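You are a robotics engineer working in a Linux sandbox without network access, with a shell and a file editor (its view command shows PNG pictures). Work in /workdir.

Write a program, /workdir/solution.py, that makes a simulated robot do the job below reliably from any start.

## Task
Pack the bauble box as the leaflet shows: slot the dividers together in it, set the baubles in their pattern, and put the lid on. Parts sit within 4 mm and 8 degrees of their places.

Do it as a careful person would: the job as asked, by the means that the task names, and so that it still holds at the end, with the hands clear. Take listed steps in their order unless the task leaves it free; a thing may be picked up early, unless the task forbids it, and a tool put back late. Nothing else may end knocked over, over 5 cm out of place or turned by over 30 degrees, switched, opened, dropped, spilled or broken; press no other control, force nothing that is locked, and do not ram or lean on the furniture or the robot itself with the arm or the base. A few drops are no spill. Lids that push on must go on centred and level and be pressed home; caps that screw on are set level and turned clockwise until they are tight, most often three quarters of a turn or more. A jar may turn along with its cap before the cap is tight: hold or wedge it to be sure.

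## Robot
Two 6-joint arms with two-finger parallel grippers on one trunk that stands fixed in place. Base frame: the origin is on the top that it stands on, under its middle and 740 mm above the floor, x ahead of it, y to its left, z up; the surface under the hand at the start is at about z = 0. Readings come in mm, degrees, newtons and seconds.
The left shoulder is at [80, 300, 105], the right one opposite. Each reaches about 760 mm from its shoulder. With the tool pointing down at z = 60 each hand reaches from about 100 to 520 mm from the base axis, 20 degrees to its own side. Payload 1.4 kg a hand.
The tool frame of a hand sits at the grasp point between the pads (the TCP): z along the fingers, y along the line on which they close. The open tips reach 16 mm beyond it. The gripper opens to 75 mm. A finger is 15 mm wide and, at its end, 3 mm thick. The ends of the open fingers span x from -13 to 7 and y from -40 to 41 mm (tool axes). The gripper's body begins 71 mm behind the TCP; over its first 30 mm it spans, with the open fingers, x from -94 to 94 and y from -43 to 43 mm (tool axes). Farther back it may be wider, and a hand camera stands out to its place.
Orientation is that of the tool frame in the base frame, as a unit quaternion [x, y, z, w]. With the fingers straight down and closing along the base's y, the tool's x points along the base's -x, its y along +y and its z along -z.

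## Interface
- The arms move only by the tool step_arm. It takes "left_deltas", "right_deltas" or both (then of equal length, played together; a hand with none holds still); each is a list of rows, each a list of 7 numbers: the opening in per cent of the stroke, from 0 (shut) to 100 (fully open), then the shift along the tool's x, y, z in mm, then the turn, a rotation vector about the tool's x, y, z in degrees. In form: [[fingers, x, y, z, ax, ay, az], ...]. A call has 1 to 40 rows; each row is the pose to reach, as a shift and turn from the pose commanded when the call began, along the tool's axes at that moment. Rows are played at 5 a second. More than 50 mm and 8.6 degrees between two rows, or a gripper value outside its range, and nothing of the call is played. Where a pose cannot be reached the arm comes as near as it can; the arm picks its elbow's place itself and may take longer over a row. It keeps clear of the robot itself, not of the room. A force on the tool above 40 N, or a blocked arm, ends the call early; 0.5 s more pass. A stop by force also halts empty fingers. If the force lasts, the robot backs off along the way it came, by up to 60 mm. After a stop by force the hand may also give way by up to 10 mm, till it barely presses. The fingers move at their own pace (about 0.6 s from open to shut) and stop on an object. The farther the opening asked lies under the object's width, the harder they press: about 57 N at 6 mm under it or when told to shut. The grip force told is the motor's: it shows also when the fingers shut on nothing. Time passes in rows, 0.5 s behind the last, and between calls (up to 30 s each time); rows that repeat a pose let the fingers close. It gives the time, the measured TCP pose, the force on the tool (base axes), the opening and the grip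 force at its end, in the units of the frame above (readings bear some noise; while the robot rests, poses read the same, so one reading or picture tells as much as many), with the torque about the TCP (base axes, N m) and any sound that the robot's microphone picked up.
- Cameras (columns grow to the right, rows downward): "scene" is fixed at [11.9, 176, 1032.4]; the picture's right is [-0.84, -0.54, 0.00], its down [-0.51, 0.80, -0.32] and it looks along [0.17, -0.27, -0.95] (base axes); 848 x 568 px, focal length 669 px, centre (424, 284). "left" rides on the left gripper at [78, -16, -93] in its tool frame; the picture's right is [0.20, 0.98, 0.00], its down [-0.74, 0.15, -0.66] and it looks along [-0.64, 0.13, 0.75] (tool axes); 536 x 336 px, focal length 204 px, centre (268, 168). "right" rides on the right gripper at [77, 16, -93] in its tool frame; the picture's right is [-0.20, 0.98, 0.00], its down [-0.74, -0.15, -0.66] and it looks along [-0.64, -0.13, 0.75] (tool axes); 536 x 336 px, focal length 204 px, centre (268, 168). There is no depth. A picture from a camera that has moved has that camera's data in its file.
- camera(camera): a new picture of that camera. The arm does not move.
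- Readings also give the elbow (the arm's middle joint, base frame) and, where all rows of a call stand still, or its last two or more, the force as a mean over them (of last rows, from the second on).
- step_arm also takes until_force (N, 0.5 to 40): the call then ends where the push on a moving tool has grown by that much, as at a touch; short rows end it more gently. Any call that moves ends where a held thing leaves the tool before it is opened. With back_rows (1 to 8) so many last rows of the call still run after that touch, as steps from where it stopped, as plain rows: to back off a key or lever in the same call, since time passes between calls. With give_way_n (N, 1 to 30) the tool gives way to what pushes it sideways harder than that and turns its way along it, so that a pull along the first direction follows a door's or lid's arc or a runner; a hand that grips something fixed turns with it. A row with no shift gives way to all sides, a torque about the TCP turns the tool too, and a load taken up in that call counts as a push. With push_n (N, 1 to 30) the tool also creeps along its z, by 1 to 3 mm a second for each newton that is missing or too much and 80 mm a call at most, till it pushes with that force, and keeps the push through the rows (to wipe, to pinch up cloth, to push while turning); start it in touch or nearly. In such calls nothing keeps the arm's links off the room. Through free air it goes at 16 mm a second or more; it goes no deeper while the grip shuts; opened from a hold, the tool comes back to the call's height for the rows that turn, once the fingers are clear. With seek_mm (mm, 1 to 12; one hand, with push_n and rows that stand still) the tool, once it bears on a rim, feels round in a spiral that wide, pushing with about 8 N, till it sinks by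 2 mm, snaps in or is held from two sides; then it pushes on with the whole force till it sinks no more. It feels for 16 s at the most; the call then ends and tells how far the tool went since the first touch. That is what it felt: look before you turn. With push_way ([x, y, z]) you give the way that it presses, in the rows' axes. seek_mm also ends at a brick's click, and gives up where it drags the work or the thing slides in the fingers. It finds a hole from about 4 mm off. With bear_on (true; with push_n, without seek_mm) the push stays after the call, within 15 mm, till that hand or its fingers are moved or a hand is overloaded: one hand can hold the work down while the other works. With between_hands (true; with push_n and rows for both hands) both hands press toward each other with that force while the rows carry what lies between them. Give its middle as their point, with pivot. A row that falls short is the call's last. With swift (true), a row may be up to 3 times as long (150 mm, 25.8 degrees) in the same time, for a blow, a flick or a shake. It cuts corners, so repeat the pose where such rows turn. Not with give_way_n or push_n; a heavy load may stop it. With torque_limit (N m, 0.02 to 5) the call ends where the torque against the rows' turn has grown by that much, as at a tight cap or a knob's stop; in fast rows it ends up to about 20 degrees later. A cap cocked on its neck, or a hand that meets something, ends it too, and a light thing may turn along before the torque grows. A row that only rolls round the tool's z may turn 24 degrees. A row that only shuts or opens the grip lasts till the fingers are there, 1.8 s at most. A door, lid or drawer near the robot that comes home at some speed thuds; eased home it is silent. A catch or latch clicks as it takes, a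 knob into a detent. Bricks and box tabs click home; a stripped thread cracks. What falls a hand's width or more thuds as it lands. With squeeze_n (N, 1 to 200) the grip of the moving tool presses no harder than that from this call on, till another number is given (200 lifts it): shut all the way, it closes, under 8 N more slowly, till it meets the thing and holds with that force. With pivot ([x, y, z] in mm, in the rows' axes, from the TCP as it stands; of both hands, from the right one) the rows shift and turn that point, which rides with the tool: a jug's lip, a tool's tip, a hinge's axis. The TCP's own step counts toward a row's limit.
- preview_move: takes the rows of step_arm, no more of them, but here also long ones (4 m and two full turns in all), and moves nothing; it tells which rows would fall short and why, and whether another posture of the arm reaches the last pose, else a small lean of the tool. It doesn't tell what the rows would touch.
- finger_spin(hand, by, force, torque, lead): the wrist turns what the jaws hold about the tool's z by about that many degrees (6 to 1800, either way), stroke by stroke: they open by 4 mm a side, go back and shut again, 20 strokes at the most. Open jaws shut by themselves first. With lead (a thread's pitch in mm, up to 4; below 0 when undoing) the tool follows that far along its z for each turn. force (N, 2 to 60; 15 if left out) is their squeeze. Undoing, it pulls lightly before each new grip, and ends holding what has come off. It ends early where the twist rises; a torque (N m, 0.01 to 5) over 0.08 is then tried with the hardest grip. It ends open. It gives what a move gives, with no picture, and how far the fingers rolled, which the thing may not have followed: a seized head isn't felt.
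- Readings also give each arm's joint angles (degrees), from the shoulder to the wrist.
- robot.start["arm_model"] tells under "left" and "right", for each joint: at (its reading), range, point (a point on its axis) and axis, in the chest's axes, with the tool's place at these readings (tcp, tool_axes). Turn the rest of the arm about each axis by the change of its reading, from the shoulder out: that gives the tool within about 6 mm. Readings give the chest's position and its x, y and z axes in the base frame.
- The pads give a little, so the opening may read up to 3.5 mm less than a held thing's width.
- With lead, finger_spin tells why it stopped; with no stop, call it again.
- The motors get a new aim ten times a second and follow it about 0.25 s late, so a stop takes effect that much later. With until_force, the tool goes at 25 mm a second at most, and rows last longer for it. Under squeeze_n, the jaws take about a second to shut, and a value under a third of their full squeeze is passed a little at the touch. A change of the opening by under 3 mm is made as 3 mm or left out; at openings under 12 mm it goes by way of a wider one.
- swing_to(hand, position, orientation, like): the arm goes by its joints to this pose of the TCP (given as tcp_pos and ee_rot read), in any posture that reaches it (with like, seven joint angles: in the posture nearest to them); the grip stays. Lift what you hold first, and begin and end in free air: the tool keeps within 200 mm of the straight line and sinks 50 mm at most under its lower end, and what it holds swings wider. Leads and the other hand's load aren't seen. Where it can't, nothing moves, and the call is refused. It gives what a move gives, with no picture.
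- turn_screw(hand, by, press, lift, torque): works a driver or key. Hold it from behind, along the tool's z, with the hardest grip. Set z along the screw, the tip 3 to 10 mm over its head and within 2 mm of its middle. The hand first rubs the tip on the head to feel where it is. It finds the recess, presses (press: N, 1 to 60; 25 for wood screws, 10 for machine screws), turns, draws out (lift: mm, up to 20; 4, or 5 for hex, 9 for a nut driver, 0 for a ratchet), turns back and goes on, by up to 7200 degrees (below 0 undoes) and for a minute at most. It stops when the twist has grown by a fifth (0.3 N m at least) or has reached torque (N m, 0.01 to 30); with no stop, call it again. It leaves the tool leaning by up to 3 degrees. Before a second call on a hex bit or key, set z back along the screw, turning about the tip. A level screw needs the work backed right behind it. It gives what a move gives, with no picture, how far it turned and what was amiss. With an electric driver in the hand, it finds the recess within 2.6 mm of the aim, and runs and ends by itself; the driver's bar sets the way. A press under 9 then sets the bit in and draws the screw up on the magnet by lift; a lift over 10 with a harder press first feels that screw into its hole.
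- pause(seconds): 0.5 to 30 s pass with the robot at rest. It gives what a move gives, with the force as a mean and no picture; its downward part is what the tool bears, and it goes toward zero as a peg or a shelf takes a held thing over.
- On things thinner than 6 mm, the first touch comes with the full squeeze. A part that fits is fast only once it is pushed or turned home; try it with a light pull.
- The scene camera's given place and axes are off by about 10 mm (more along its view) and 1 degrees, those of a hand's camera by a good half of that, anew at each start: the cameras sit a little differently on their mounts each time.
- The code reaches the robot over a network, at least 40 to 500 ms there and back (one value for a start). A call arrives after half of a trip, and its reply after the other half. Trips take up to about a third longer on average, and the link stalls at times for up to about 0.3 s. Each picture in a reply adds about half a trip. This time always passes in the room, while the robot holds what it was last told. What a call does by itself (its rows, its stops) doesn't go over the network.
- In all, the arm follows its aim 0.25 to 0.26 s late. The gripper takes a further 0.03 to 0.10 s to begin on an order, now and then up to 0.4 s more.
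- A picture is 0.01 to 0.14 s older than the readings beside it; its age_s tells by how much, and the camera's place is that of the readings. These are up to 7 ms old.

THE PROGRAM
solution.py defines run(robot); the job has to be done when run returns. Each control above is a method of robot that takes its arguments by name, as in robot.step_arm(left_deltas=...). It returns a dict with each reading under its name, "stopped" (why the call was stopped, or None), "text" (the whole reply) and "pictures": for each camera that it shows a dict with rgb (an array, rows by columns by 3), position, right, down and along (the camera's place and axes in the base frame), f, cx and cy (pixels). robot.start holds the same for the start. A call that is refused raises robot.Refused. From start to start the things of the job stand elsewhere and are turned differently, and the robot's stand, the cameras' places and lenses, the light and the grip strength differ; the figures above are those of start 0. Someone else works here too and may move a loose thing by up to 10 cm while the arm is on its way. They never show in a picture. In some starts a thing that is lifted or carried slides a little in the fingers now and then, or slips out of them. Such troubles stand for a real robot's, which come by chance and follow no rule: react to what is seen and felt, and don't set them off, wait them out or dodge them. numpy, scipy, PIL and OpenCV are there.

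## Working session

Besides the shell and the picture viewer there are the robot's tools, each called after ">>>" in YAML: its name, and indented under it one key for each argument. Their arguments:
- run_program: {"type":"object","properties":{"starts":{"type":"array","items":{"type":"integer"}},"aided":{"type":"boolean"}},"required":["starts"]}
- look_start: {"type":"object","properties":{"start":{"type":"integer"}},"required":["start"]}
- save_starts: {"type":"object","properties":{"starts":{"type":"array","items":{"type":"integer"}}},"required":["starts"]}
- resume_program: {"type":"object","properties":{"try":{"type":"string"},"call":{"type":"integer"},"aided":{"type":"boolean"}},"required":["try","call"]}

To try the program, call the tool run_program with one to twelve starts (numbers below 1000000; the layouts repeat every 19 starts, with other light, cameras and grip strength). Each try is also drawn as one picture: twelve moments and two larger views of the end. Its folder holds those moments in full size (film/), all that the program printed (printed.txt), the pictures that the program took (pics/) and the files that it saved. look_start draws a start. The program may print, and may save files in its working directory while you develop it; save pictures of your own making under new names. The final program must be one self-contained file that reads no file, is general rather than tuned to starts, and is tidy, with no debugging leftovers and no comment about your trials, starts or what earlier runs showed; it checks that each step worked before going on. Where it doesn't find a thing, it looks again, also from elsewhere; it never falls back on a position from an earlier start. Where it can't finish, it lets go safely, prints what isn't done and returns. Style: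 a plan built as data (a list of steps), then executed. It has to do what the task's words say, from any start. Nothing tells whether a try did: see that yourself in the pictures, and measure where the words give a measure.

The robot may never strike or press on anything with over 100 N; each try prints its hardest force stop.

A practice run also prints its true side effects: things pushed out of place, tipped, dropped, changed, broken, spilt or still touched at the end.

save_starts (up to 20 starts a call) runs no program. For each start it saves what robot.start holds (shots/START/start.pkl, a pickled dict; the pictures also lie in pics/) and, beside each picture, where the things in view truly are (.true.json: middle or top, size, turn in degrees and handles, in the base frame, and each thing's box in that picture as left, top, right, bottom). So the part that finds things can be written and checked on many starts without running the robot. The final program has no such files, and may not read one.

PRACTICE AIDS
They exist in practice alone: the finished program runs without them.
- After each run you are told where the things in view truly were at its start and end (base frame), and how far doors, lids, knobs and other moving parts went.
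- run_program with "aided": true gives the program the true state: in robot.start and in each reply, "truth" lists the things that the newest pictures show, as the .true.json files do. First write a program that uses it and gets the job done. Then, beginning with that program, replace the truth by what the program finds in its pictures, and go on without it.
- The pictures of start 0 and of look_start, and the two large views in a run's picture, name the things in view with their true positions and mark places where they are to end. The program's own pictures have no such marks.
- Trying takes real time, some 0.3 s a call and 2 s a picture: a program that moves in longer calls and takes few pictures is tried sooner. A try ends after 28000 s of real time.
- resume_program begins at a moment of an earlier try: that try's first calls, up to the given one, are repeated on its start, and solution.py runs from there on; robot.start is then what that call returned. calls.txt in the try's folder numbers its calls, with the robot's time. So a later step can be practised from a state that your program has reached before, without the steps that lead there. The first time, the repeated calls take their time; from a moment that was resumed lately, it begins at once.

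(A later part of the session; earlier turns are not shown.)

```bash
cd /workdir && wc -l src/*.py && cat build.sh && ls runs tmp
```

```text
   208 src/arm.py
   179 src/bauble.py
    83 src/box.py
   115 src/calib.py
    97 src/dev.py
    64 src/divider.py
    41 src/exp.py
   128 src/fit.py
   177 src/hands.py
   131 src/job.py
   164 src/kin.py
    35 src/lid.py
    38 src/plan.py
    47 src/solids.py
   256 src/things.py
    26 src/tips.py
   125 src/view.py
   265 src/world.py
  2179 total
#!/bin/bash
# usage: build.sh [extra files...]
cd /workdir/src; cat $(cat ORDER) > /workdir/solution.py; cd /workdir
for f in "$@"; do cat $f >> solution.py; done
python3 -m py_compile solution.py && wc -l solution.py
runs:
002_start10
003_start16
004_start16
005_start11
006_start10
007_start8
008_start12
009_start12
010_start8
011_start8
909_start5
910_start13
911_start0

tmp:
boxfits.pkl
cal9.pkl
cal909.pkl
e1.py
e2.py
leaf0.png
lib.py
m
mock.py
ov.py
ov0.png
ov1.png
ov2.png
ov3.png
ov4.png
pooled.pkl
poses10.pkl
poses9.pkl
poses909.pkl
poses910.pkl
recal.py
replay.py
s.png
s9.png
s909.png
sheet.py
t1.py
t10.py
t11.py
t12.py
t13.py
t14.py
t15.py
t16.py
t17.py
t18.py
t19.py
t2.py
t20.py
t21.py
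t22.py
t23.py
t24.py
t25.py
t26.py
t27.py
t28.py
t29.py
t3.py
t30.py
t31.py
t32.py
t33.py
t34.py
t4.py
t5.py
t6.py
t7.py
t8.py
t9.py
z.png
```

```bash
cd /workdir && cat src/kin.py src/view.py src/fit.py
```

```text
import collections
import itertools

import cv2
import numpy as np
from scipy.spatial.transform import Rotation


# Geometry. Lengths are in mm and angles in degrees; poses are 4 x 4 matrices, or stacks of them.

UP = np.array([0.0, 0.0, 1.0])
DOWN = np.diag([-1.0, 1.0, -1.0])


def rot(vec):
    return cv2.Rodrigues(np.radians(np.asarray(vec, float)))[0]


def rotvec(matrix):
    sine = np.array([matrix[2, 1] - matrix[1, 2], matrix[0, 2] - matrix[2, 0], matrix[1, 0] - matrix[0, 1]]) / 2
    size, cosine = np.linalg.norm(sine), (np.trace(matrix) - 1) / 2
    if cosine < -0.9:
        return np.degrees(Rotation.from_matrix(matrix).as_rotvec())
    return sine * np.degrees(np.arctan2(size, cosine)) / max(size, 1e-12)


def about(axis, angle):
    angle = np.radians(angle)
    a, b = (axis + 1) % 3, (axis + 2) % 3
    out = np.zeros(np.shape(angle) + (3, 3))
    out[..., axis, axis] = 1.0
    out[..., a, a] = out[..., b, b] = np.cos(angle)
    out[..., b, a] = np.sin(angle)
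    out[..., a, b] = -out[..., b, a]
    return out


def rx(angle):
    return about(0, angle)


def ry(angle):
    return about(1, angle)


def rz(angle):
    return about(2, angle)


def frame(turn=None, place=(0, 0, 0)):
    turn = np.eye(3) if turn is None else turn
    out = np.zeros(np.broadcast_shapes(np.shape(turn)[:-2], np.shape(place)[:-1]) + (4, 4))
    out[..., :3, :3], out[..., :3, 3], out[..., 3, 3] = turn, place, 1.0
    return out


def inverse(pose):
    turn = np.swapaxes(pose[..., :3, :3], -1, -2)
    return frame(turn, -(turn @ pose[..., :3, 3:])[..., 0])


def apply(pose, points):
    points = np.asarray(points, float)
    shift = pose[..., :3, 3] if points.ndim == 1 else pose[..., None, :3, 3]
    return points @ np.swapaxes(pose[..., :3, :3], -1, -2) + shift


def moved(pose, shift):
    return frame(pose[..., :3, :3], pose[..., :3, 3] + shift)


def twist(step):
    return frame(rot(step[:3]), step[3:])


def offset_from(prior, pose):
    change = inverse(prior) @ pose
    return np.r_[rotvec(change[:3, :3]), change[:3, 3]]


def unit(vec):
    return np.asarray(vec, float) / np.maximum(np.linalg.norm(vec, axis=-1, keepdims=True), 1e-12)


def wrap(angle, period=360.0):
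    return (angle + period / 2) % period - period / 2


def bearing_of(vec):
    return np.degrees(np.arctan2(vec[1], vec[0]))


def yaw_of(pose):
    return bearing_of(pose[:3, 0])


def angle_between(a, b):
    return np.degrees(np.arccos(np.clip(np.sum(unit(a) * unit(b), axis=-1), -1.0, 1.0)))


def turn_onto(way):
    """The least turn that takes the z axis onto a direction."""
    return rot(unit(np.cross(UP, way)) * angle_between(UP, way))


def flat_pose(x, y, z, yaw):
    return frame(rz(yaw), [x, y, z])


def grid(*choices):
    """Every combination of the choices, as one array for each."""
    return np.array(list(itertools.product(*choices)), float).T


def hand_turn(heading, pitch=0.0, lean=0.0):
    """Tool axes: the camera looks along the heading; pitch swings the fingertips that way."""
    return rz(heading) @ rx(lean) @ ry(-pitch) @ DOWN


class Chain:
    """Closed-form kinematics of one arm."""

    UPPER, FORE, WRIST = 264.0, np.array([245.0, 0.0, 60.0]), 74.0
    WRIST_IN_TOOL = np.array([-44.0, 0.0, -166.3])
    LOW = np.array([-148.0, -88.0, 28.0, -88.0, 2.0, -118.0])
    HIGH = np.array([173.0, 118.0, 175.0, 88.0, 178.0, 118.0])

    def __init__(self, side, stand=np.eye(4)):
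        self.sign, self.stand = -1.0 if side == "left" else 1.0, stand
        self.base = np.array([60.0, -300.0 * self.sign, 105.0])

    def solve(self, pose):
        """Joint angles for a tool pose; beyond reach the elbow comes out of its range."""
        pose = inverse(self.stand) @ pose
        x, y, z = np.moveaxis(apply(pose, self.WRIST_IN_TOOL) - self.base, -1, 0)
        bearing = np.degrees(np.arctan2(y, x))
        m = rz(-bearing) @ pose[..., :3, :3] @ DOWN
        pitch = np.arctan2(m[..., 0, 2], m[..., 2, 2])
        lean = -np.degrees(np.arcsin(np.clip(m[..., 1, 2], -1, 1)))
        roll = np.degrees(np.arctan2(m[..., 1, 0], m[..., 1, 1]))
        out, up = np.hypot(x, y) - 20.0 + self.WRIST * np.sin(pitch), z + self.WRIST * np.cos(pitch)
        span, fore = np.maximum(np.hypot(out, up), 1.0), np.linalg.norm(self.FORE)
        at_shoulder = np.arccos(np.clip((self.UPPER ** 2 + span ** 2 - fore ** 2) / (2 * self.UPPER * span), -1, 1))
        at_elbow = np.arccos(np.clip((self.UPPER ** 2 + fore ** 2 - span ** 2) / (2 * self.UPPER * fore), -1, 1))
        q2 = np.degrees(np.arctan2(out, up) - at_shoulder)
        q3 = 180.0 - np.degrees(at_elbow - np.arctan2(self.FORE[2], self.FORE[0]))
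        return np.stack([self.sign * bearing, q2, q3, np.degrees(pitch) + 180.0 - q2 - q3,
                         90.0 - self.sign * lean, -self.sign * roll], axis=-1)

    def links(self, q):
        """Places of shoulder, elbow and wrist hinge, and the tool pose."""
        q1, q2, q3, q4, q5, q6 = np.moveaxis(np.asarray(q, float), -1, 0)
        turn = rz(self.sign * q1)
        shoulder = self.base + 20.0 * turn[..., 0]
        elbow = shoulder + self.UPPER * (turn @ ry(q2))[..., 2]
        hinge = elbow + turn @ ry(q2 + q3 - 90) @ self.FORE
        turn = turn @ ry(q2 + q3 + q4 - 180)
        axes = turn @ rx(-self.sign * (q5 - 90)) @ rz(-self.sign * q6) @ DOWN
        tool = frame(axes, hinge - self.WRIST * turn[..., 2] - axes @ self.WRIST_IN_TOOL)
        turn, shift = self.stand[:3, :3].T, self.stand[:3, 3]
        return shoulder @ turn + shift, elbow @ turn + shift, hinge @ turn + shift, self.stand @ tool

    def tool(self, q):
        return self.links(q)[3]


CELL = 3.0
MAP = np.stack(np.meshgrid(np.arange(-30.0, 650.0, CELL), np.arange(-650.0, 750.0, CELL), indexing="ij"), axis=2)


def ramp(value, low, high):
    return np.clip((value - low) / (high - low), 0.0, 1.0)


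def picture_pose(picture):
    axes = np.column_stack([picture["right"], picture["down"], picture["along"]])
    return frame(Rotation.from_matrix(axes).as_matrix(), picture["position"])


class View:
    """One picture, balanced on the table's colour, with its camera."""

    TABLE = np.array([0.87, 1.0, 0.93])

    def __init__(self, picture, balance=None):
        raw = np.asarray(picture["rgb"], np.float32)
        self.pose = picture_pose(picture)
        self.f = float(picture["f"])
        self.centre = np.array([picture["cx"] - 0.5, picture["cy"] - 0.5])
        self.height, self.width = raw.shape[:2]
        self.balance = self.find_balance(raw) if balance is None else balance
        self.rgb = raw * self.balance.astype(np.float32)
        self.soft = cv2.GaussianBlur(self.rgb, (0, 0), 0.7)
        r, g, b = np.moveaxis(self.soft + 6.0, 2, 0)
        self.warm, self.blue, self.top = np.log(r / g), np.log(b / g), self.soft.max(axis=2)
        self.table = (np.hypot(self.warm + 0.135, self.blue + 0.07) < 0.075) & (self.top > 45)
        self.level = float(np.percentile(g[self.table], 70)) if self.table.sum() > 500 else 180.0
        self.grey, self.rosy = self.rgb @ np.float32([0.4, 0.5, 0.1]), self.rgb @ np.float32([0.5, -1.0, 0.5])
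        self.maps = {}

    def shade(self, name):
        """How much each pixel looks like the named colour, from 0 to 1."""
        if name not in self.maps:
            warm, blue, light = self.warm, self.blue, self.top / self.level
            self.maps[name] = {
                "red": lambda: ramp(warm, 0.55, 0.95) * ramp(blue, -0.9, -0.6),
                "green": lambda: ramp(-warm, 0.25, 0.45) * ramp(-blue, 0.15, 0.35),
                "gold": lambda: ramp(-blue, 0.6, 0.9) * ramp(-warm, -0.9, -0.65) * ramp(warm, -0.25, -0.1),
                "silver": lambda: ramp(light, 0.36, 0.48) * ramp(blue, -0.085, -0.045) * ramp(warm, -0.115, -0.075)
                * ramp(-warm, -0.14, -0.08) * ramp(-blue, -0.16, -0.1),
                "wood": lambda: ramp(warm, 0.0, 0.05) * ramp(-warm, -0.35, -0.25) * ramp(-blue, 0.14, 0.2)
                * ramp(blue, -0.65, -0.5),
                "pink": lambda: ramp(warm, 0.2, 0.32) * ramp(-warm, -1.0, -0.8) * ramp(blue, 0.02, 0.1),
                "pale": lambda: ramp(light, 0.55, 0.8) * ramp(blue, -0.26, -0.18) * ramp(warm, -0.11, -0.04)
                * ramp(-warm, -0.3, -0.2),
                "plain": lambda: ramp(light, 0.25, 0.4) * ramp(blue, -0.24, -0.17) * ramp(warm, -0.09, -0.03)
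                * ramp(-warm, -0.3, -0.2),
                "black": lambda: ramp(-light, -0.5, -0.38) * ramp(-np.hypot(warm, blue), -0.55, -0.4),
            }[name]().astype(np.float32)
        return self.maps[name]

    @classmethod
    def find_balance(cls, raw):
        small = cv2.resize(raw, None, fx=0.25, fy=0.25, interpolation=cv2.INTER_AREA).reshape(-1, 3)
        small = small[(small[:, 1] > 80) & (small.max(axis=1) < 245)] + 1.0
        tint = np.log(small[:, [0, 2]] / small[:, [1]])
        tint = tint[(tint[:, 0] < -0.03) & (tint[:, 0] + tint[:, 1] < -0.17) & (tint[:, 1] > -0.4)]
        if len(tint) < 100:
            return np.ones(3)
        mode = np.median(tint, axis=0)
        for reach in (0.1, 0.06, 0.04):
            near = np.linalg.norm(tint - mode, axis=1) < reach
            mode = tint[near].mean(axis=0) if near.any() else mode
        return cls.TABLE / np.exp([mode[0], 0.0, mode[1]])

    def pixels(self, points):
        """Pixels of points given in the camera's frame."""
        points = np.asarray(points, float)
        return self.centre + self.f * points[..., :2] / np.maximum(points[..., 2:], 0.01)

    def rays(self, pixels):
        flat = (np.asarray(pixels, float) - self.centre) / self.f
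        rays = np.concatenate([flat, np.ones_like(flat[..., :1])], axis=-1)
        return rays / np.linalg.norm(rays, axis=-1, keepdims=True)

    def inside(self, pixels, border=2.0):
        return ((pixels[..., 0] > border) & (pixels[..., 0] < self.width - 1 - border)
                & (pixels[..., 1] > border) & (pixels[..., 1] < self.height - 1 - border))

    def project(self, points):
        """Pixels of points given in the base frame."""
        return self.pixels(apply(inverse(self.pose), points))

    def covered(self):
        """Where the hand hides the view."""
        if "covered" not in self.maps:
            count, labels = cv2.connectedComponents((self.shade("black") > 0.5).astype(np.uint8))
            rooted = np.isin(labels, labels[-3:, 150:-150]) & (labels > 0) & (np.arange(self.height) > 105)[:, None]
            self.maps["covered"] = cv2.dilate(rooted.astype(np.float32), np.ones((5, 5), np.uint8))
        return self.maps["covered"]

    def hide(self, points):
        """Counts what lies behind a convex thing, given by its corners, as hidden too."""
        outline = cv2.convexHull(np.int32(np.clip(self.project(points), -2000, 2000)))
        cv2.polylines(cv2.fillConvexPoly(self.covered(), outline, 1.0), [outline], True, 1.0, 5)

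    def clear(self, pixels):
        return self.inside(pixels) & (sample(self.covered(), pixels) < 0.5)

    def from_above(self, image, z):
        """An image laid out on the level plane at height z, on the cells of MAP, and where it is in sight."""
        seen = apply(inverse(self.pose), np.concatenate([MAP, np.full(MAP.shape[:2] + (1,), z)], axis=2))
        pixels = self.pixels(seen)
        steep = self.pose[2, 3] - z > 0.42 * np.linalg.norm(seen, axis=2)
        sight = (seen[..., 2] > 20) & steep & self.clear(pixels)
        return sample(image, pixels) * sight, sight.astype(np.float32)

    def on_plane(self, pixels, z):
        rays = self.rays(pixels) @ self.pose[:3, :3].T
        return self.pose[:3, 3] + rays * (z - self.pose[2, 3]) / np.minimum(rays[..., 2:], -0.02)


def sample(image, pixels):
    """Bilinear samples of an image at an array of pixels."""
    flat = np.asarray(pixels, np.float32).reshape(-1, 2)
    padded = np.zeros((-(-max(len(flat), 1) // 512) * 512, 2), np.float32)
    padded[:len(flat)] = flat
    out = cv2.remap(image, padded.reshape(-1, 512, 2), None, cv2.INTER_LINEAR, borderMode=cv2.BORDER_REPLICATE)
    return out.reshape((-1,) + image.shape[2:])[:len(flat)].reshape(np.shape(pixels)[:-1] + image.shape[2:])


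class Edge:
    """A straight edge of a model; its colour lies on the side opposite to 'out'."""

    def __init__(self, a, b, out, colour, brighter, weight=1.0, spacing=3.0):
        self.a, self.b, self.out = np.array(a, float), np.array(b, float), np.array(out, float)
        self.colour, self.brighter, self.weight, self.spacing = colour, brighter, weight, spacing


def shadowed(points, eye, blocks):
    """Which points are hidden from the eye by blocks given as (low corner, high corner)."""
    if not len(blocks):
        return np.zeros(len(points), bool)
    blocks = np.asarray(blocks, float)
    way = (points - eye)[:, None, :]
    way = np.where(np.abs(way) < 1e-6, 1e-6, way)
    first, second = (blocks[:, 0] + 0.15 - eye) / way, (blocks[:, 1] - 0.15 - eye) / way
    enter, leave = np.minimum(first, second).max(axis=2), np.maximum(first, second).min(axis=2)
    return ((enter < leave) & (enter < 1.0) & (leave > 0.0)).any(axis=1)


def edge_samples(view, pose, edge, blocks=(), covered=None):
    """Model points along an edge that are in sight, with their pixels and outward normals."""
    ends = apply(pose, [edge.a, edge.b])
    if ends[:, 2].max() < 25.0:
        return None
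    length = np.linalg.norm(np.diff(view.pixels(np.c_[ends[:, :2], np.maximum(ends[:, 2], 25.0)]), axis=0))
    count = int(np.clip(length / edge.spacing, 2, 60))
    points = edge.a + np.outer((np.arange(count) + 0.5) / count, edge.b - edge.a)
    seen = apply(pose, points)
    pixels = view.pixels(seen)
    keep = (seen[:, 2] > 25.0) & view.inside(pixels) & ~shadowed(points, inverse(pose)[:3, 3], blocks)
    if covered is not None:
        keep &= sample(covered, pixels) < 0.3
    if keep.sum() < 2 or length < 3.0:
        return None
    points, pixels = points[keep], pixels[keep]
    along = unit(pixels[-1] - pixels[0])
    normal = np.array([-along[1], along[0]])
    outward = view.pixels(apply(pose, points[len(points) // 2] + 0.1 * edge.out)) - pixels[len(points) // 2]
    return points, pixels, normal * (1.0 if normal @ outward > 0 else -1.0)


def edge_response(view, edge, pixels, normal, reach):
    """Strength of the wanted edge at each offset along the normal."""
    offsets = np.arange(-reach - 1.5, reach + 1.51, 0.5)
    spots = pixels[:, None, :] + offsets[None, :, None] * normal
    along = np.array([normal[1], -normal[0]])
    image = view.rosy if edge.colour == "pink" else view.grey
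    grey = sum(sample(image, spots + k * along) for k in (-1.0, 0.0, 1.0)) / 3.0
    step = (grey[:, 1:-5] + grey[:, 2:-4] - grey[:, 4:-2] - grey[:, 5:-1]) / (2.0 * view.level)
    step = step * edge.brighter if edge.brighter else np.abs(step)
    shade = sample(view.shade(edge.colour), spots)
    gate = np.maximum(shade[:, :-6], shade[:, 1:-5])
    gate = cv2.dilate(gate, np.ones((1, 3), np.uint8))
    gate = gate * view.inside(spots[:, 3:-3], 1.0)
    return offsets[3:-3], step, gate


def match_edges(view, pose, edges, reach, blocks=(), covered=None, whole=False):
    """Finds the edges in the picture: rows of model point, normal, target offset, weight and edge number."""
    rows, looked = [], np.zeros(len(edges))
    for number, edge in enumerate(edges):
        found = edge_samples(view, pose, edge, blocks, covered)
        if found is None:
            continue
        points, pixels, normal = found
        looked[number] = len(points)
        offsets, step, gate = edge_response(view, edge, pixels, normal, reach)
        score = np.maximum(step, 0.0) * gate
        index = np.arange(len(points))
        if whole and len(points) >= 6:
            ends = np.arange(0, len(offsets), 2)
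            share = np.linalg.norm(pixels - pixels[0], axis=1) / np.linalg.norm(pixels[-1] - pixels[0])
            path = np.rint(ends[:, None, None] * (1 - share) + ends[None, :, None] * share).astype(int)
            total = np.minimum(cv2.dilate(score, np.ones((1, 3), np.uint8)), 0.2)[index, path].sum(axis=2)
            total *= 1.0 - 0.15 * (offsets[ends, None] ** 2 + offsets[None, ends] ** 2) / reach ** 2
            line = path[np.unravel_index(np.argmax(total), total.shape)]
            score = score * (np.abs(np.arange(len(offsets)) - line[:, None]) <= 3)
        best = np.argmax(np.sqrt(score) * (1.0 - 0.5 * (offsets / reach) ** 2), axis=1)
        best = np.clip(best, 1, len(offsets) - 2)
        for _ in range(2):
            best = np.clip(best + np.argmax(step[index[:, None], best[:, None] + [-1, 0, 1]], axis=1) - 1,
                           1, len(offsets) - 2)
        before, peak, after = (step[index, best + k] for k in (-1, 0, 1))
        good = (score[index, best] > 0.03) & (peak >= before) & (peak >= after)
        shift = offsets[best] + 0.25 * (after - before) / np.maximum(2 * peak - before - after, 1e-6)
        weight = edge.weight * np.minimum(score[index, best] / 0.1, 1.0)
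        rows.append(np.c_[points, np.tile(normal, (len(points), 1)), pixels @ normal + shift, weight,
                          np.full(len(points), number)][good])
    return (np.vstack(rows) if rows else np.zeros((0, 8))), looked


def misses(view, pose, rows):
    return np.sum(view.pixels(apply(pose, rows[:, :3])) * rows[:, 3:5], axis=1) - rows[:, 5]


def solve_pose(view, pose, rows, prior, spread, scale):
    """Robust least squares for the model's pose in the camera; also gives its covariance."""
    stiff = np.diag(1.0 / np.asarray(spread, float) ** 2)
    total = stiff
    for tolerance in (4 * scale, 2 * scale, scale, scale, scale):
        miss = misses(view, pose, rows)
        seen = apply(pose, rows[:, :3])
        slope = np.c_[rows[:, 3:5], -np.sum(rows[:, 3:5] * seen[:, :2], axis=1) / seen[:, 2]]
        slope = (slope * view.f / seen[:, 2:]) @ pose[:3, :3]
        jacobian = np.c_[np.radians(np.cross(rows[:, :3], slope)), slope]
        weight = 2.0 * rows[:, 6] / (1.0 + (miss / tolerance) ** 2) ** 2
        total = jacobian.T @ (jacobian * weight[:, None]) + stiff
        pose = pose @ twist(-np.linalg.solve(total, jacobian.T @ (weight * miss) + stiff @ offset_from(prior, pose)))
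    return pose, np.linalg.inv(total)


class Fit:
    """A model's pose in a camera, and how well the picture bears it out."""

    def __init__(self, view, pose, edges, spread, reaches, covered=None, blocks=(), prior=None):
        prior = pose if prior is None else prior
        for reach in reaches:
            wanted = edges(pose) if callable(edges) else edges
            rows, looked = match_edges(view, pose, wanted, reach, blocks, covered, whole=reach > 3)
            pose, self.covariance = solve_pose(view, pose, rows, prior, spread, 0.5 + 0.12 * reach)
        self.view, self.pose, self.rows, self.looked = view, pose, rows, looked
        self.good = np.abs(misses(view, pose, rows)) < 0.9
        self.hits = np.bincount(rows[self.good, 7].astype(int), minlength=len(looked))
        self.support = self.hits.sum() / max(looked.sum(), 1.0)
        self.place = view.pose @ pose
```

```bash
cd /workdir && cat src/things.py
```

```text
Jaws = collections.namedtuple("Jaws", "open release squeeze least most")


class Thing:
    """A part of the job at the pose where it was last seen. A hold is a tool pose in the part's own frame."""

    def __init__(self, colour, pose, doubt=0.0):
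        self.colour, self.pose, self.doubt, self.failures = colour, pose, doubt, 0
        self.name = f"the {colour} {self.NAME}"

    @property
    def place(self):
        return self.pose[:3, 3]

    def merge(self, other):
        """Takes in another sighting of the same part; true if it has moved."""
        shifted = np.linalg.norm(other.place - self.place) > 3.0 + 2.0 * (self.doubt + other.doubt)
        if shifted or other.doubt < 1.3 * self.doubt:
            self.pose, self.doubt = other.pose, other.doubt
        return shifted

    def lay(self, pose):
        self.pose, self.doubt = pose, 3.0

    def lift(self, pose):
        """How far the part has to rise from a pose to pass over everything."""
        return ALL_BELOW + 4.0 - (apply(pose, self.COVER[:, :3])[..., 2] - self.COVER[:, 3]).min(axis=-1)

    def missing(self, view, solids):
        """Whether the picture shows its place without it."""
        spots, eye = apply(self.pose, self.SPOTS), view.pose[:3, 3]
        pixels = view.project(spots)
        sight = view.clear(pixels) & (solids.gaps(np.linspace(spots, eye, 60)[1:]) > 0).all(axis=0)
        if np.linalg.norm(self.place - eye) > 400 or sight.mean() < 0.6:
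            return False
        return sample(cv2.dilate(view.shade(self.colour), np.ones((5, 5), np.uint8)), pixels)[sight].mean() < 0.15

    def sights(self):
        return -UP[None]

    def sure(self):
        return True

    def clamped(self, in_hand):
        return in_hand


class Divider(Thing):
    NAME, JAWS, DISTANCES = "divider", Jaws(30.0, 14.0, 200, 0.6, 6.0), (190, 230, 280)
    SAME = frame(rz([0.0, 180.0]))
    COVER = np.array([[x, 0, z, 6] for x in np.linspace(-63, 63, 7) for z in (6, 34)], float)
    CORNERS = grid((-DIVIDER_HALF, DIVIDER_HALF), (-DIVIDER_THICK, DIVIDER_THICK), (0, DIVIDER_HEIGHT)).T
    SPOTS = grid((-55, -40, -8, 8, 40, 55), (0,), (24, 34)).T

    @classmethod
    def find(cls, view, colour, allowed):
        return [cls(colour, levelled(fit.place, GROOVE_FLOOR), np.linalg.norm(fit.pose[:3, 3]) / 200)
                for fit in find_dividers(view, colour, allowed)]

    @staticmethod
    def solids(pose):
        return [block(pose, (DIVIDER_HALF, DIVIDER_THICK), DIVIDER_HEIGHT)]

    def sights(self):
        return np.array([unit(side * 0.75 * self.pose[:3, 1] - UP) for side in (-1, 1)])

    def edge_on(self, view):
        return abs(unit(apply(inverse(self.pose), view.pose[:3, 3]))[1]) < 0.3

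    def missing(self, view, solids):
        return not self.edge_on(view) and super().missing(view, solids)

    def refit(self, world, view):
        """Measures the part anew in a close picture; false if that fails."""
        if self.edge_on(view):
            return False
        fit = fit_standing_divider(view, self.pose, self.colour, (5, 3, 2), 5.0)
        if fit is not None:
            self.pose = levelled(fit.place, GROOVE_FLOOR)
        return fit is not None

    @staticmethod
    def holds():
        """Holds by the top edge, and their costs: the camera should have the near end in sight."""
        pitch, along = grid(range(-25, 51, 5), range(-12, 13, 4))
        turn = hand_turn(0 * pitch, pitch)
        holds = frame(turn, np.c_[along, 0 * along, 23 + 0 * along] - turn @ [1.0, 0.0, 16.0])
        near_end = apply(inverse(holds), [-DIVIDER_HALF, 0, 25])[:, 0]
        return holds, np.abs(pitch - 8) / 8 + 5 * ramp(near_end, 58, 72)

    def clamped(self, in_hand):
        """The pads lay a flat part into their own plane."""
        normal = in_hand[:3, 1]
        onto = np.array([0.0, np.sign(normal[1]), 0.0])
        return frame(rot(unit(np.cross(normal, onto)) * angle_between(normal, onto)) @ in_hand[:3, :3],
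                     in_hand[:3, 3] * [1, 0, 1])

    def in_hand(self, view, guess):
        """The held part in the tool frame, as the hand's picture has it."""
        self.seen, self.fit = fit_held_divider(view, guess, self.colour, [0.5, 6.0, 0.4, 6.0, 0.4, 3.0])
        slid = self.seen is not None and (np.abs(offset_from(guess, self.seen)[[1, 3, 5]]) > [3.0, 2.5, 4.5]).any()
        return self.clamped(self.seen) if slid and (view.tool @ guess)[2, 3] > BOARD_TOP else guess

    @staticmethod
    def set_in(arm, put):
        return slide_home(arm, put, 55.0, (43.0, 29.0, 12.0, 0.0), 7.0)

    def sits(self, world, place):
        """Whether its top edge runs where it should; the guides and notches leave it free only in height."""
        self.pose = place
        view, box = world.look_at_box(apply(place, DIVIDER_HEIGHT * UP), (200, 240, 290), self.sights())
        top = [edge for edge in divider_edges(self.colour, 0.0)(inverse(view.pose) @ box @ place) if edge.out[2] > 0]
        fit = Fit(view, inverse(view.pose) @ box @ place, top, [0.1, 4.0, 0.1, 0.1, 0.1, 8.0], (9, 4, 2), view.covered())
        ends = apply(inverse(box @ place) @ fit.place, np.outer([-1, 1], [60 if self.colour == "red" else LANE, 0, 0]))[:, 2]
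        self.pose, self.report = fit.place, (ends, fit.support)
        return fit.support > 0.5 and np.abs(ends).max() < 3.5


class Bauble(Thing):
    NAME, JAWS, DISTANCES = "bauble", Jaws(22.0, 18.0, 12, 5.0, 13.0), (150, 175, 200, 240, 290)
    SAME = frame(rz(np.arange(0.0, 360.0, 10.0)))
    COVER = np.array([[0, 0, 0, BALL]], float)
    CORNERS = (BALL + 1) * unit(grid(*[(-1, -0.4, 0.4, 1)] * 3).T)
    SPOTS = grid(*[(-7, 7)] * 3).T

    def __init__(self, sphere):
        super().__init__(sphere.colour, frame(None, sphere.centre), sphere.doubt / 2)
        self.sphere, self.evidence, self.studied = sphere, np.zeros(len(CAP_AXES)), 0

    @classmethod
    def find(cls, view, colour, allowed):
        return [cls(sphere) for sphere in find_spheres(view, colour, allowed)]

    @property
    def axis(self):
        return self.pose[:3, 2]

    def merge(self, other):
        turn, shifted = self.pose[:3, :3], super().merge(other)
        self.pose = frame(turn, self.place)
        if shifted:
            self.lay(other.pose)
        return shifted

    def lay(self, pose):
        super().lay(pose)
        self.evidence, self.studied = np.zeros(len(CAP_AXES)), 0

    @staticmethod
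    def solids(pose):
        return [ball(pose[:3, 3], BALL), ball(apply(pose, 19.5 * UP), 6.0)]

    def refit(self, world, view):
        """Measures its place, and adds to the evidence on where its cap points."""
        sphere = Sphere(view, self.place, self.colour, 0.3, hidden=world.hider(view))
        self.sound = sphere.sound(ON_TABLE, BOARD_TOP + BALL), round(sphere.sight, 2), round(sphere.support, 2), round(float(sphere.filled), 2)
        if sphere.sound(ON_TABLE, BOARD_TOP + BALL):
            self.merge(Bauble(world.rested(sphere)))
        elif world.rest_height(self.place) == IN_BOX and not self.missing(view, world.around(self)):
            sphere.centre = self.place
        else:
            return False
        self.evidence, self.studied = self.evidence + cap_evidence(sphere), self.studied + 1
        axis = best_axis(self.evidence)
        self.pose, self.doubt = frame(turn_onto(axis if angle_between(axis, UP) > 15.0 else UP), sphere.centre), sphere.doubt / 2
        return True

    def sure(self):
        return self.studied > 1 or self.axis[2] > 0.99

    @staticmethod
    def holds():
        """Holds by the cap, with the fingers' corners down on the ball, and their costs."""
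        pitch = np.arange(10.0, 56.0, 5.0)
        back = np.interp(pitch, [0, 10, 22, 35, 45, 55], [5.1, 4.5, 2.7, 0.6, -0.8, -2.0])
        turn = hand_turn(0 * pitch, pitch)
        holds = frame(turn, np.c_[-back, 0 * back, 17.0 + 0 * back] - turn @ (FINGER_END * [1, 0, 1]))
        return holds, ((pitch - 20) / 12) ** 2

    def in_hand(self, view, guess):
        centre = apply(view.tool, guess[:3, 3])
        sphere = Sphere(view, centre, self.colour, 0.3)
        if sphere.support < 0.5 or sphere.filled < 0.5:
            return guess
        along = (centre - sphere.free) @ sphere.ray * sphere.doubt ** 2 / (sphere.doubt ** 2 + 1.0)
        return frame(guess[:3, :3], apply(inverse(view.tool), sphere.free + along * sphere.ray))

    @staticmethod
    def set_in(arm, put):
        come_down(arm, moved(put, 1.0 * UP), 42.0, 10.0)
        return arm.pose[2, 3] < put[2, 3] + 7.0

    def sits(self, world, place):
        """Whether it stands upright in the middle of its cell."""
        self.lay(world.box @ place)
        earlier = []
        for _ in range(3):
            view, box = world.look_at_box(place[:3, 3], self.DISTANCES, earlier=earlier)
            earlier.append(view.sight)
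            self.pose = self.pose if self.studied else world.box @ place
            if self.refit(world, view) and self.sure():
                self.report = apply(inverse(box @ place), self.place), angle_between(best_axis(self.evidence), UP)
                return self.axis[2] > 0.99 and np.linalg.norm(apply(inverse(box @ place), self.place)[:2]) < 3.6
        return False


class Lid(Thing):
    NAME, JAWS, DISTANCES = "lid", Jaws(44.0, 36.0, 40, 18.0, 27.0), (220, 260, 310)
    SAME = frame(rz([0.0, 90.0, 180.0, 270.0]))
    COVER = np.array([[x, y, 10, 10] for x in np.linspace(-67, 67, 5) for y in np.linspace(-67, 67, 5)], float)
    CORNERS = KNOB_HEIGHT * UP + KNOB * grid(*[(-1, 1)] * 3).T
    SPOTS = apply(SAME, [[68, y, LID_TOP] for y in (-50, -25, 25, 50)]).reshape(-1, 3)

    @classmethod
    def find(cls, view, colour, allowed):
        fit = find_lid(view)
        return [] if fit is None else [cls(colour, fit.place, np.linalg.norm(fit.pose[:3, 3]) / 200)]

    @staticmethod
    def solids(pose):
        return [block(pose, (LID_HALF, LID_HALF), LID_TOP), ball(apply(pose, KNOB_HEIGHT * UP), KNOB)]

    def refit(self, world, view):
        fit = fit_lid(view, self.pose, (4, 4, 6, 10, 10, 6))
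        if fit is not None:
            self.pose = fit.place
        return fit is not None

    @staticmethod
    def holds():
        """Holds by the knob, and their costs."""
        heading, pitch = grid(range(0, 90, 10), range(0, 41, 5))
        turn = hand_turn(heading, pitch)
        return frame(turn, KNOB_HEIGHT * UP - turn @ [0.0, 0.0, 8.0]), pitch / 6

    def in_hand(self, view, guess):
        fit = fit_lid(view, view.tool @ guess, (6, 6, 6, 5, 5, 5))
        return guess if fit is None else inverse(view.tool) @ fit.place

    @staticmethod
    def set_in(arm, put):
        return slide_home(arm, put, 22.0, (10.0,), 22.0)

    def sits(self, world, place):
        """Whether it lies level, as deep as it goes."""
        self.pose, earlier = world.box @ place, []
        for _ in range(3):
            view = world.look_at(apply(self.pose, LID_TOP * UP), self.DISTANCES, earlier=earlier)
            earlier.append(view.sight)
            if self.refit(world, view):
                corners = apply(self.pose @ self.SAME, [LID_HALF, LID_HALF, 0.0])[:, 2] - place[2, 3]
                self.report = corners
                return np.abs(corners).max() < 3.5
        return False
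```

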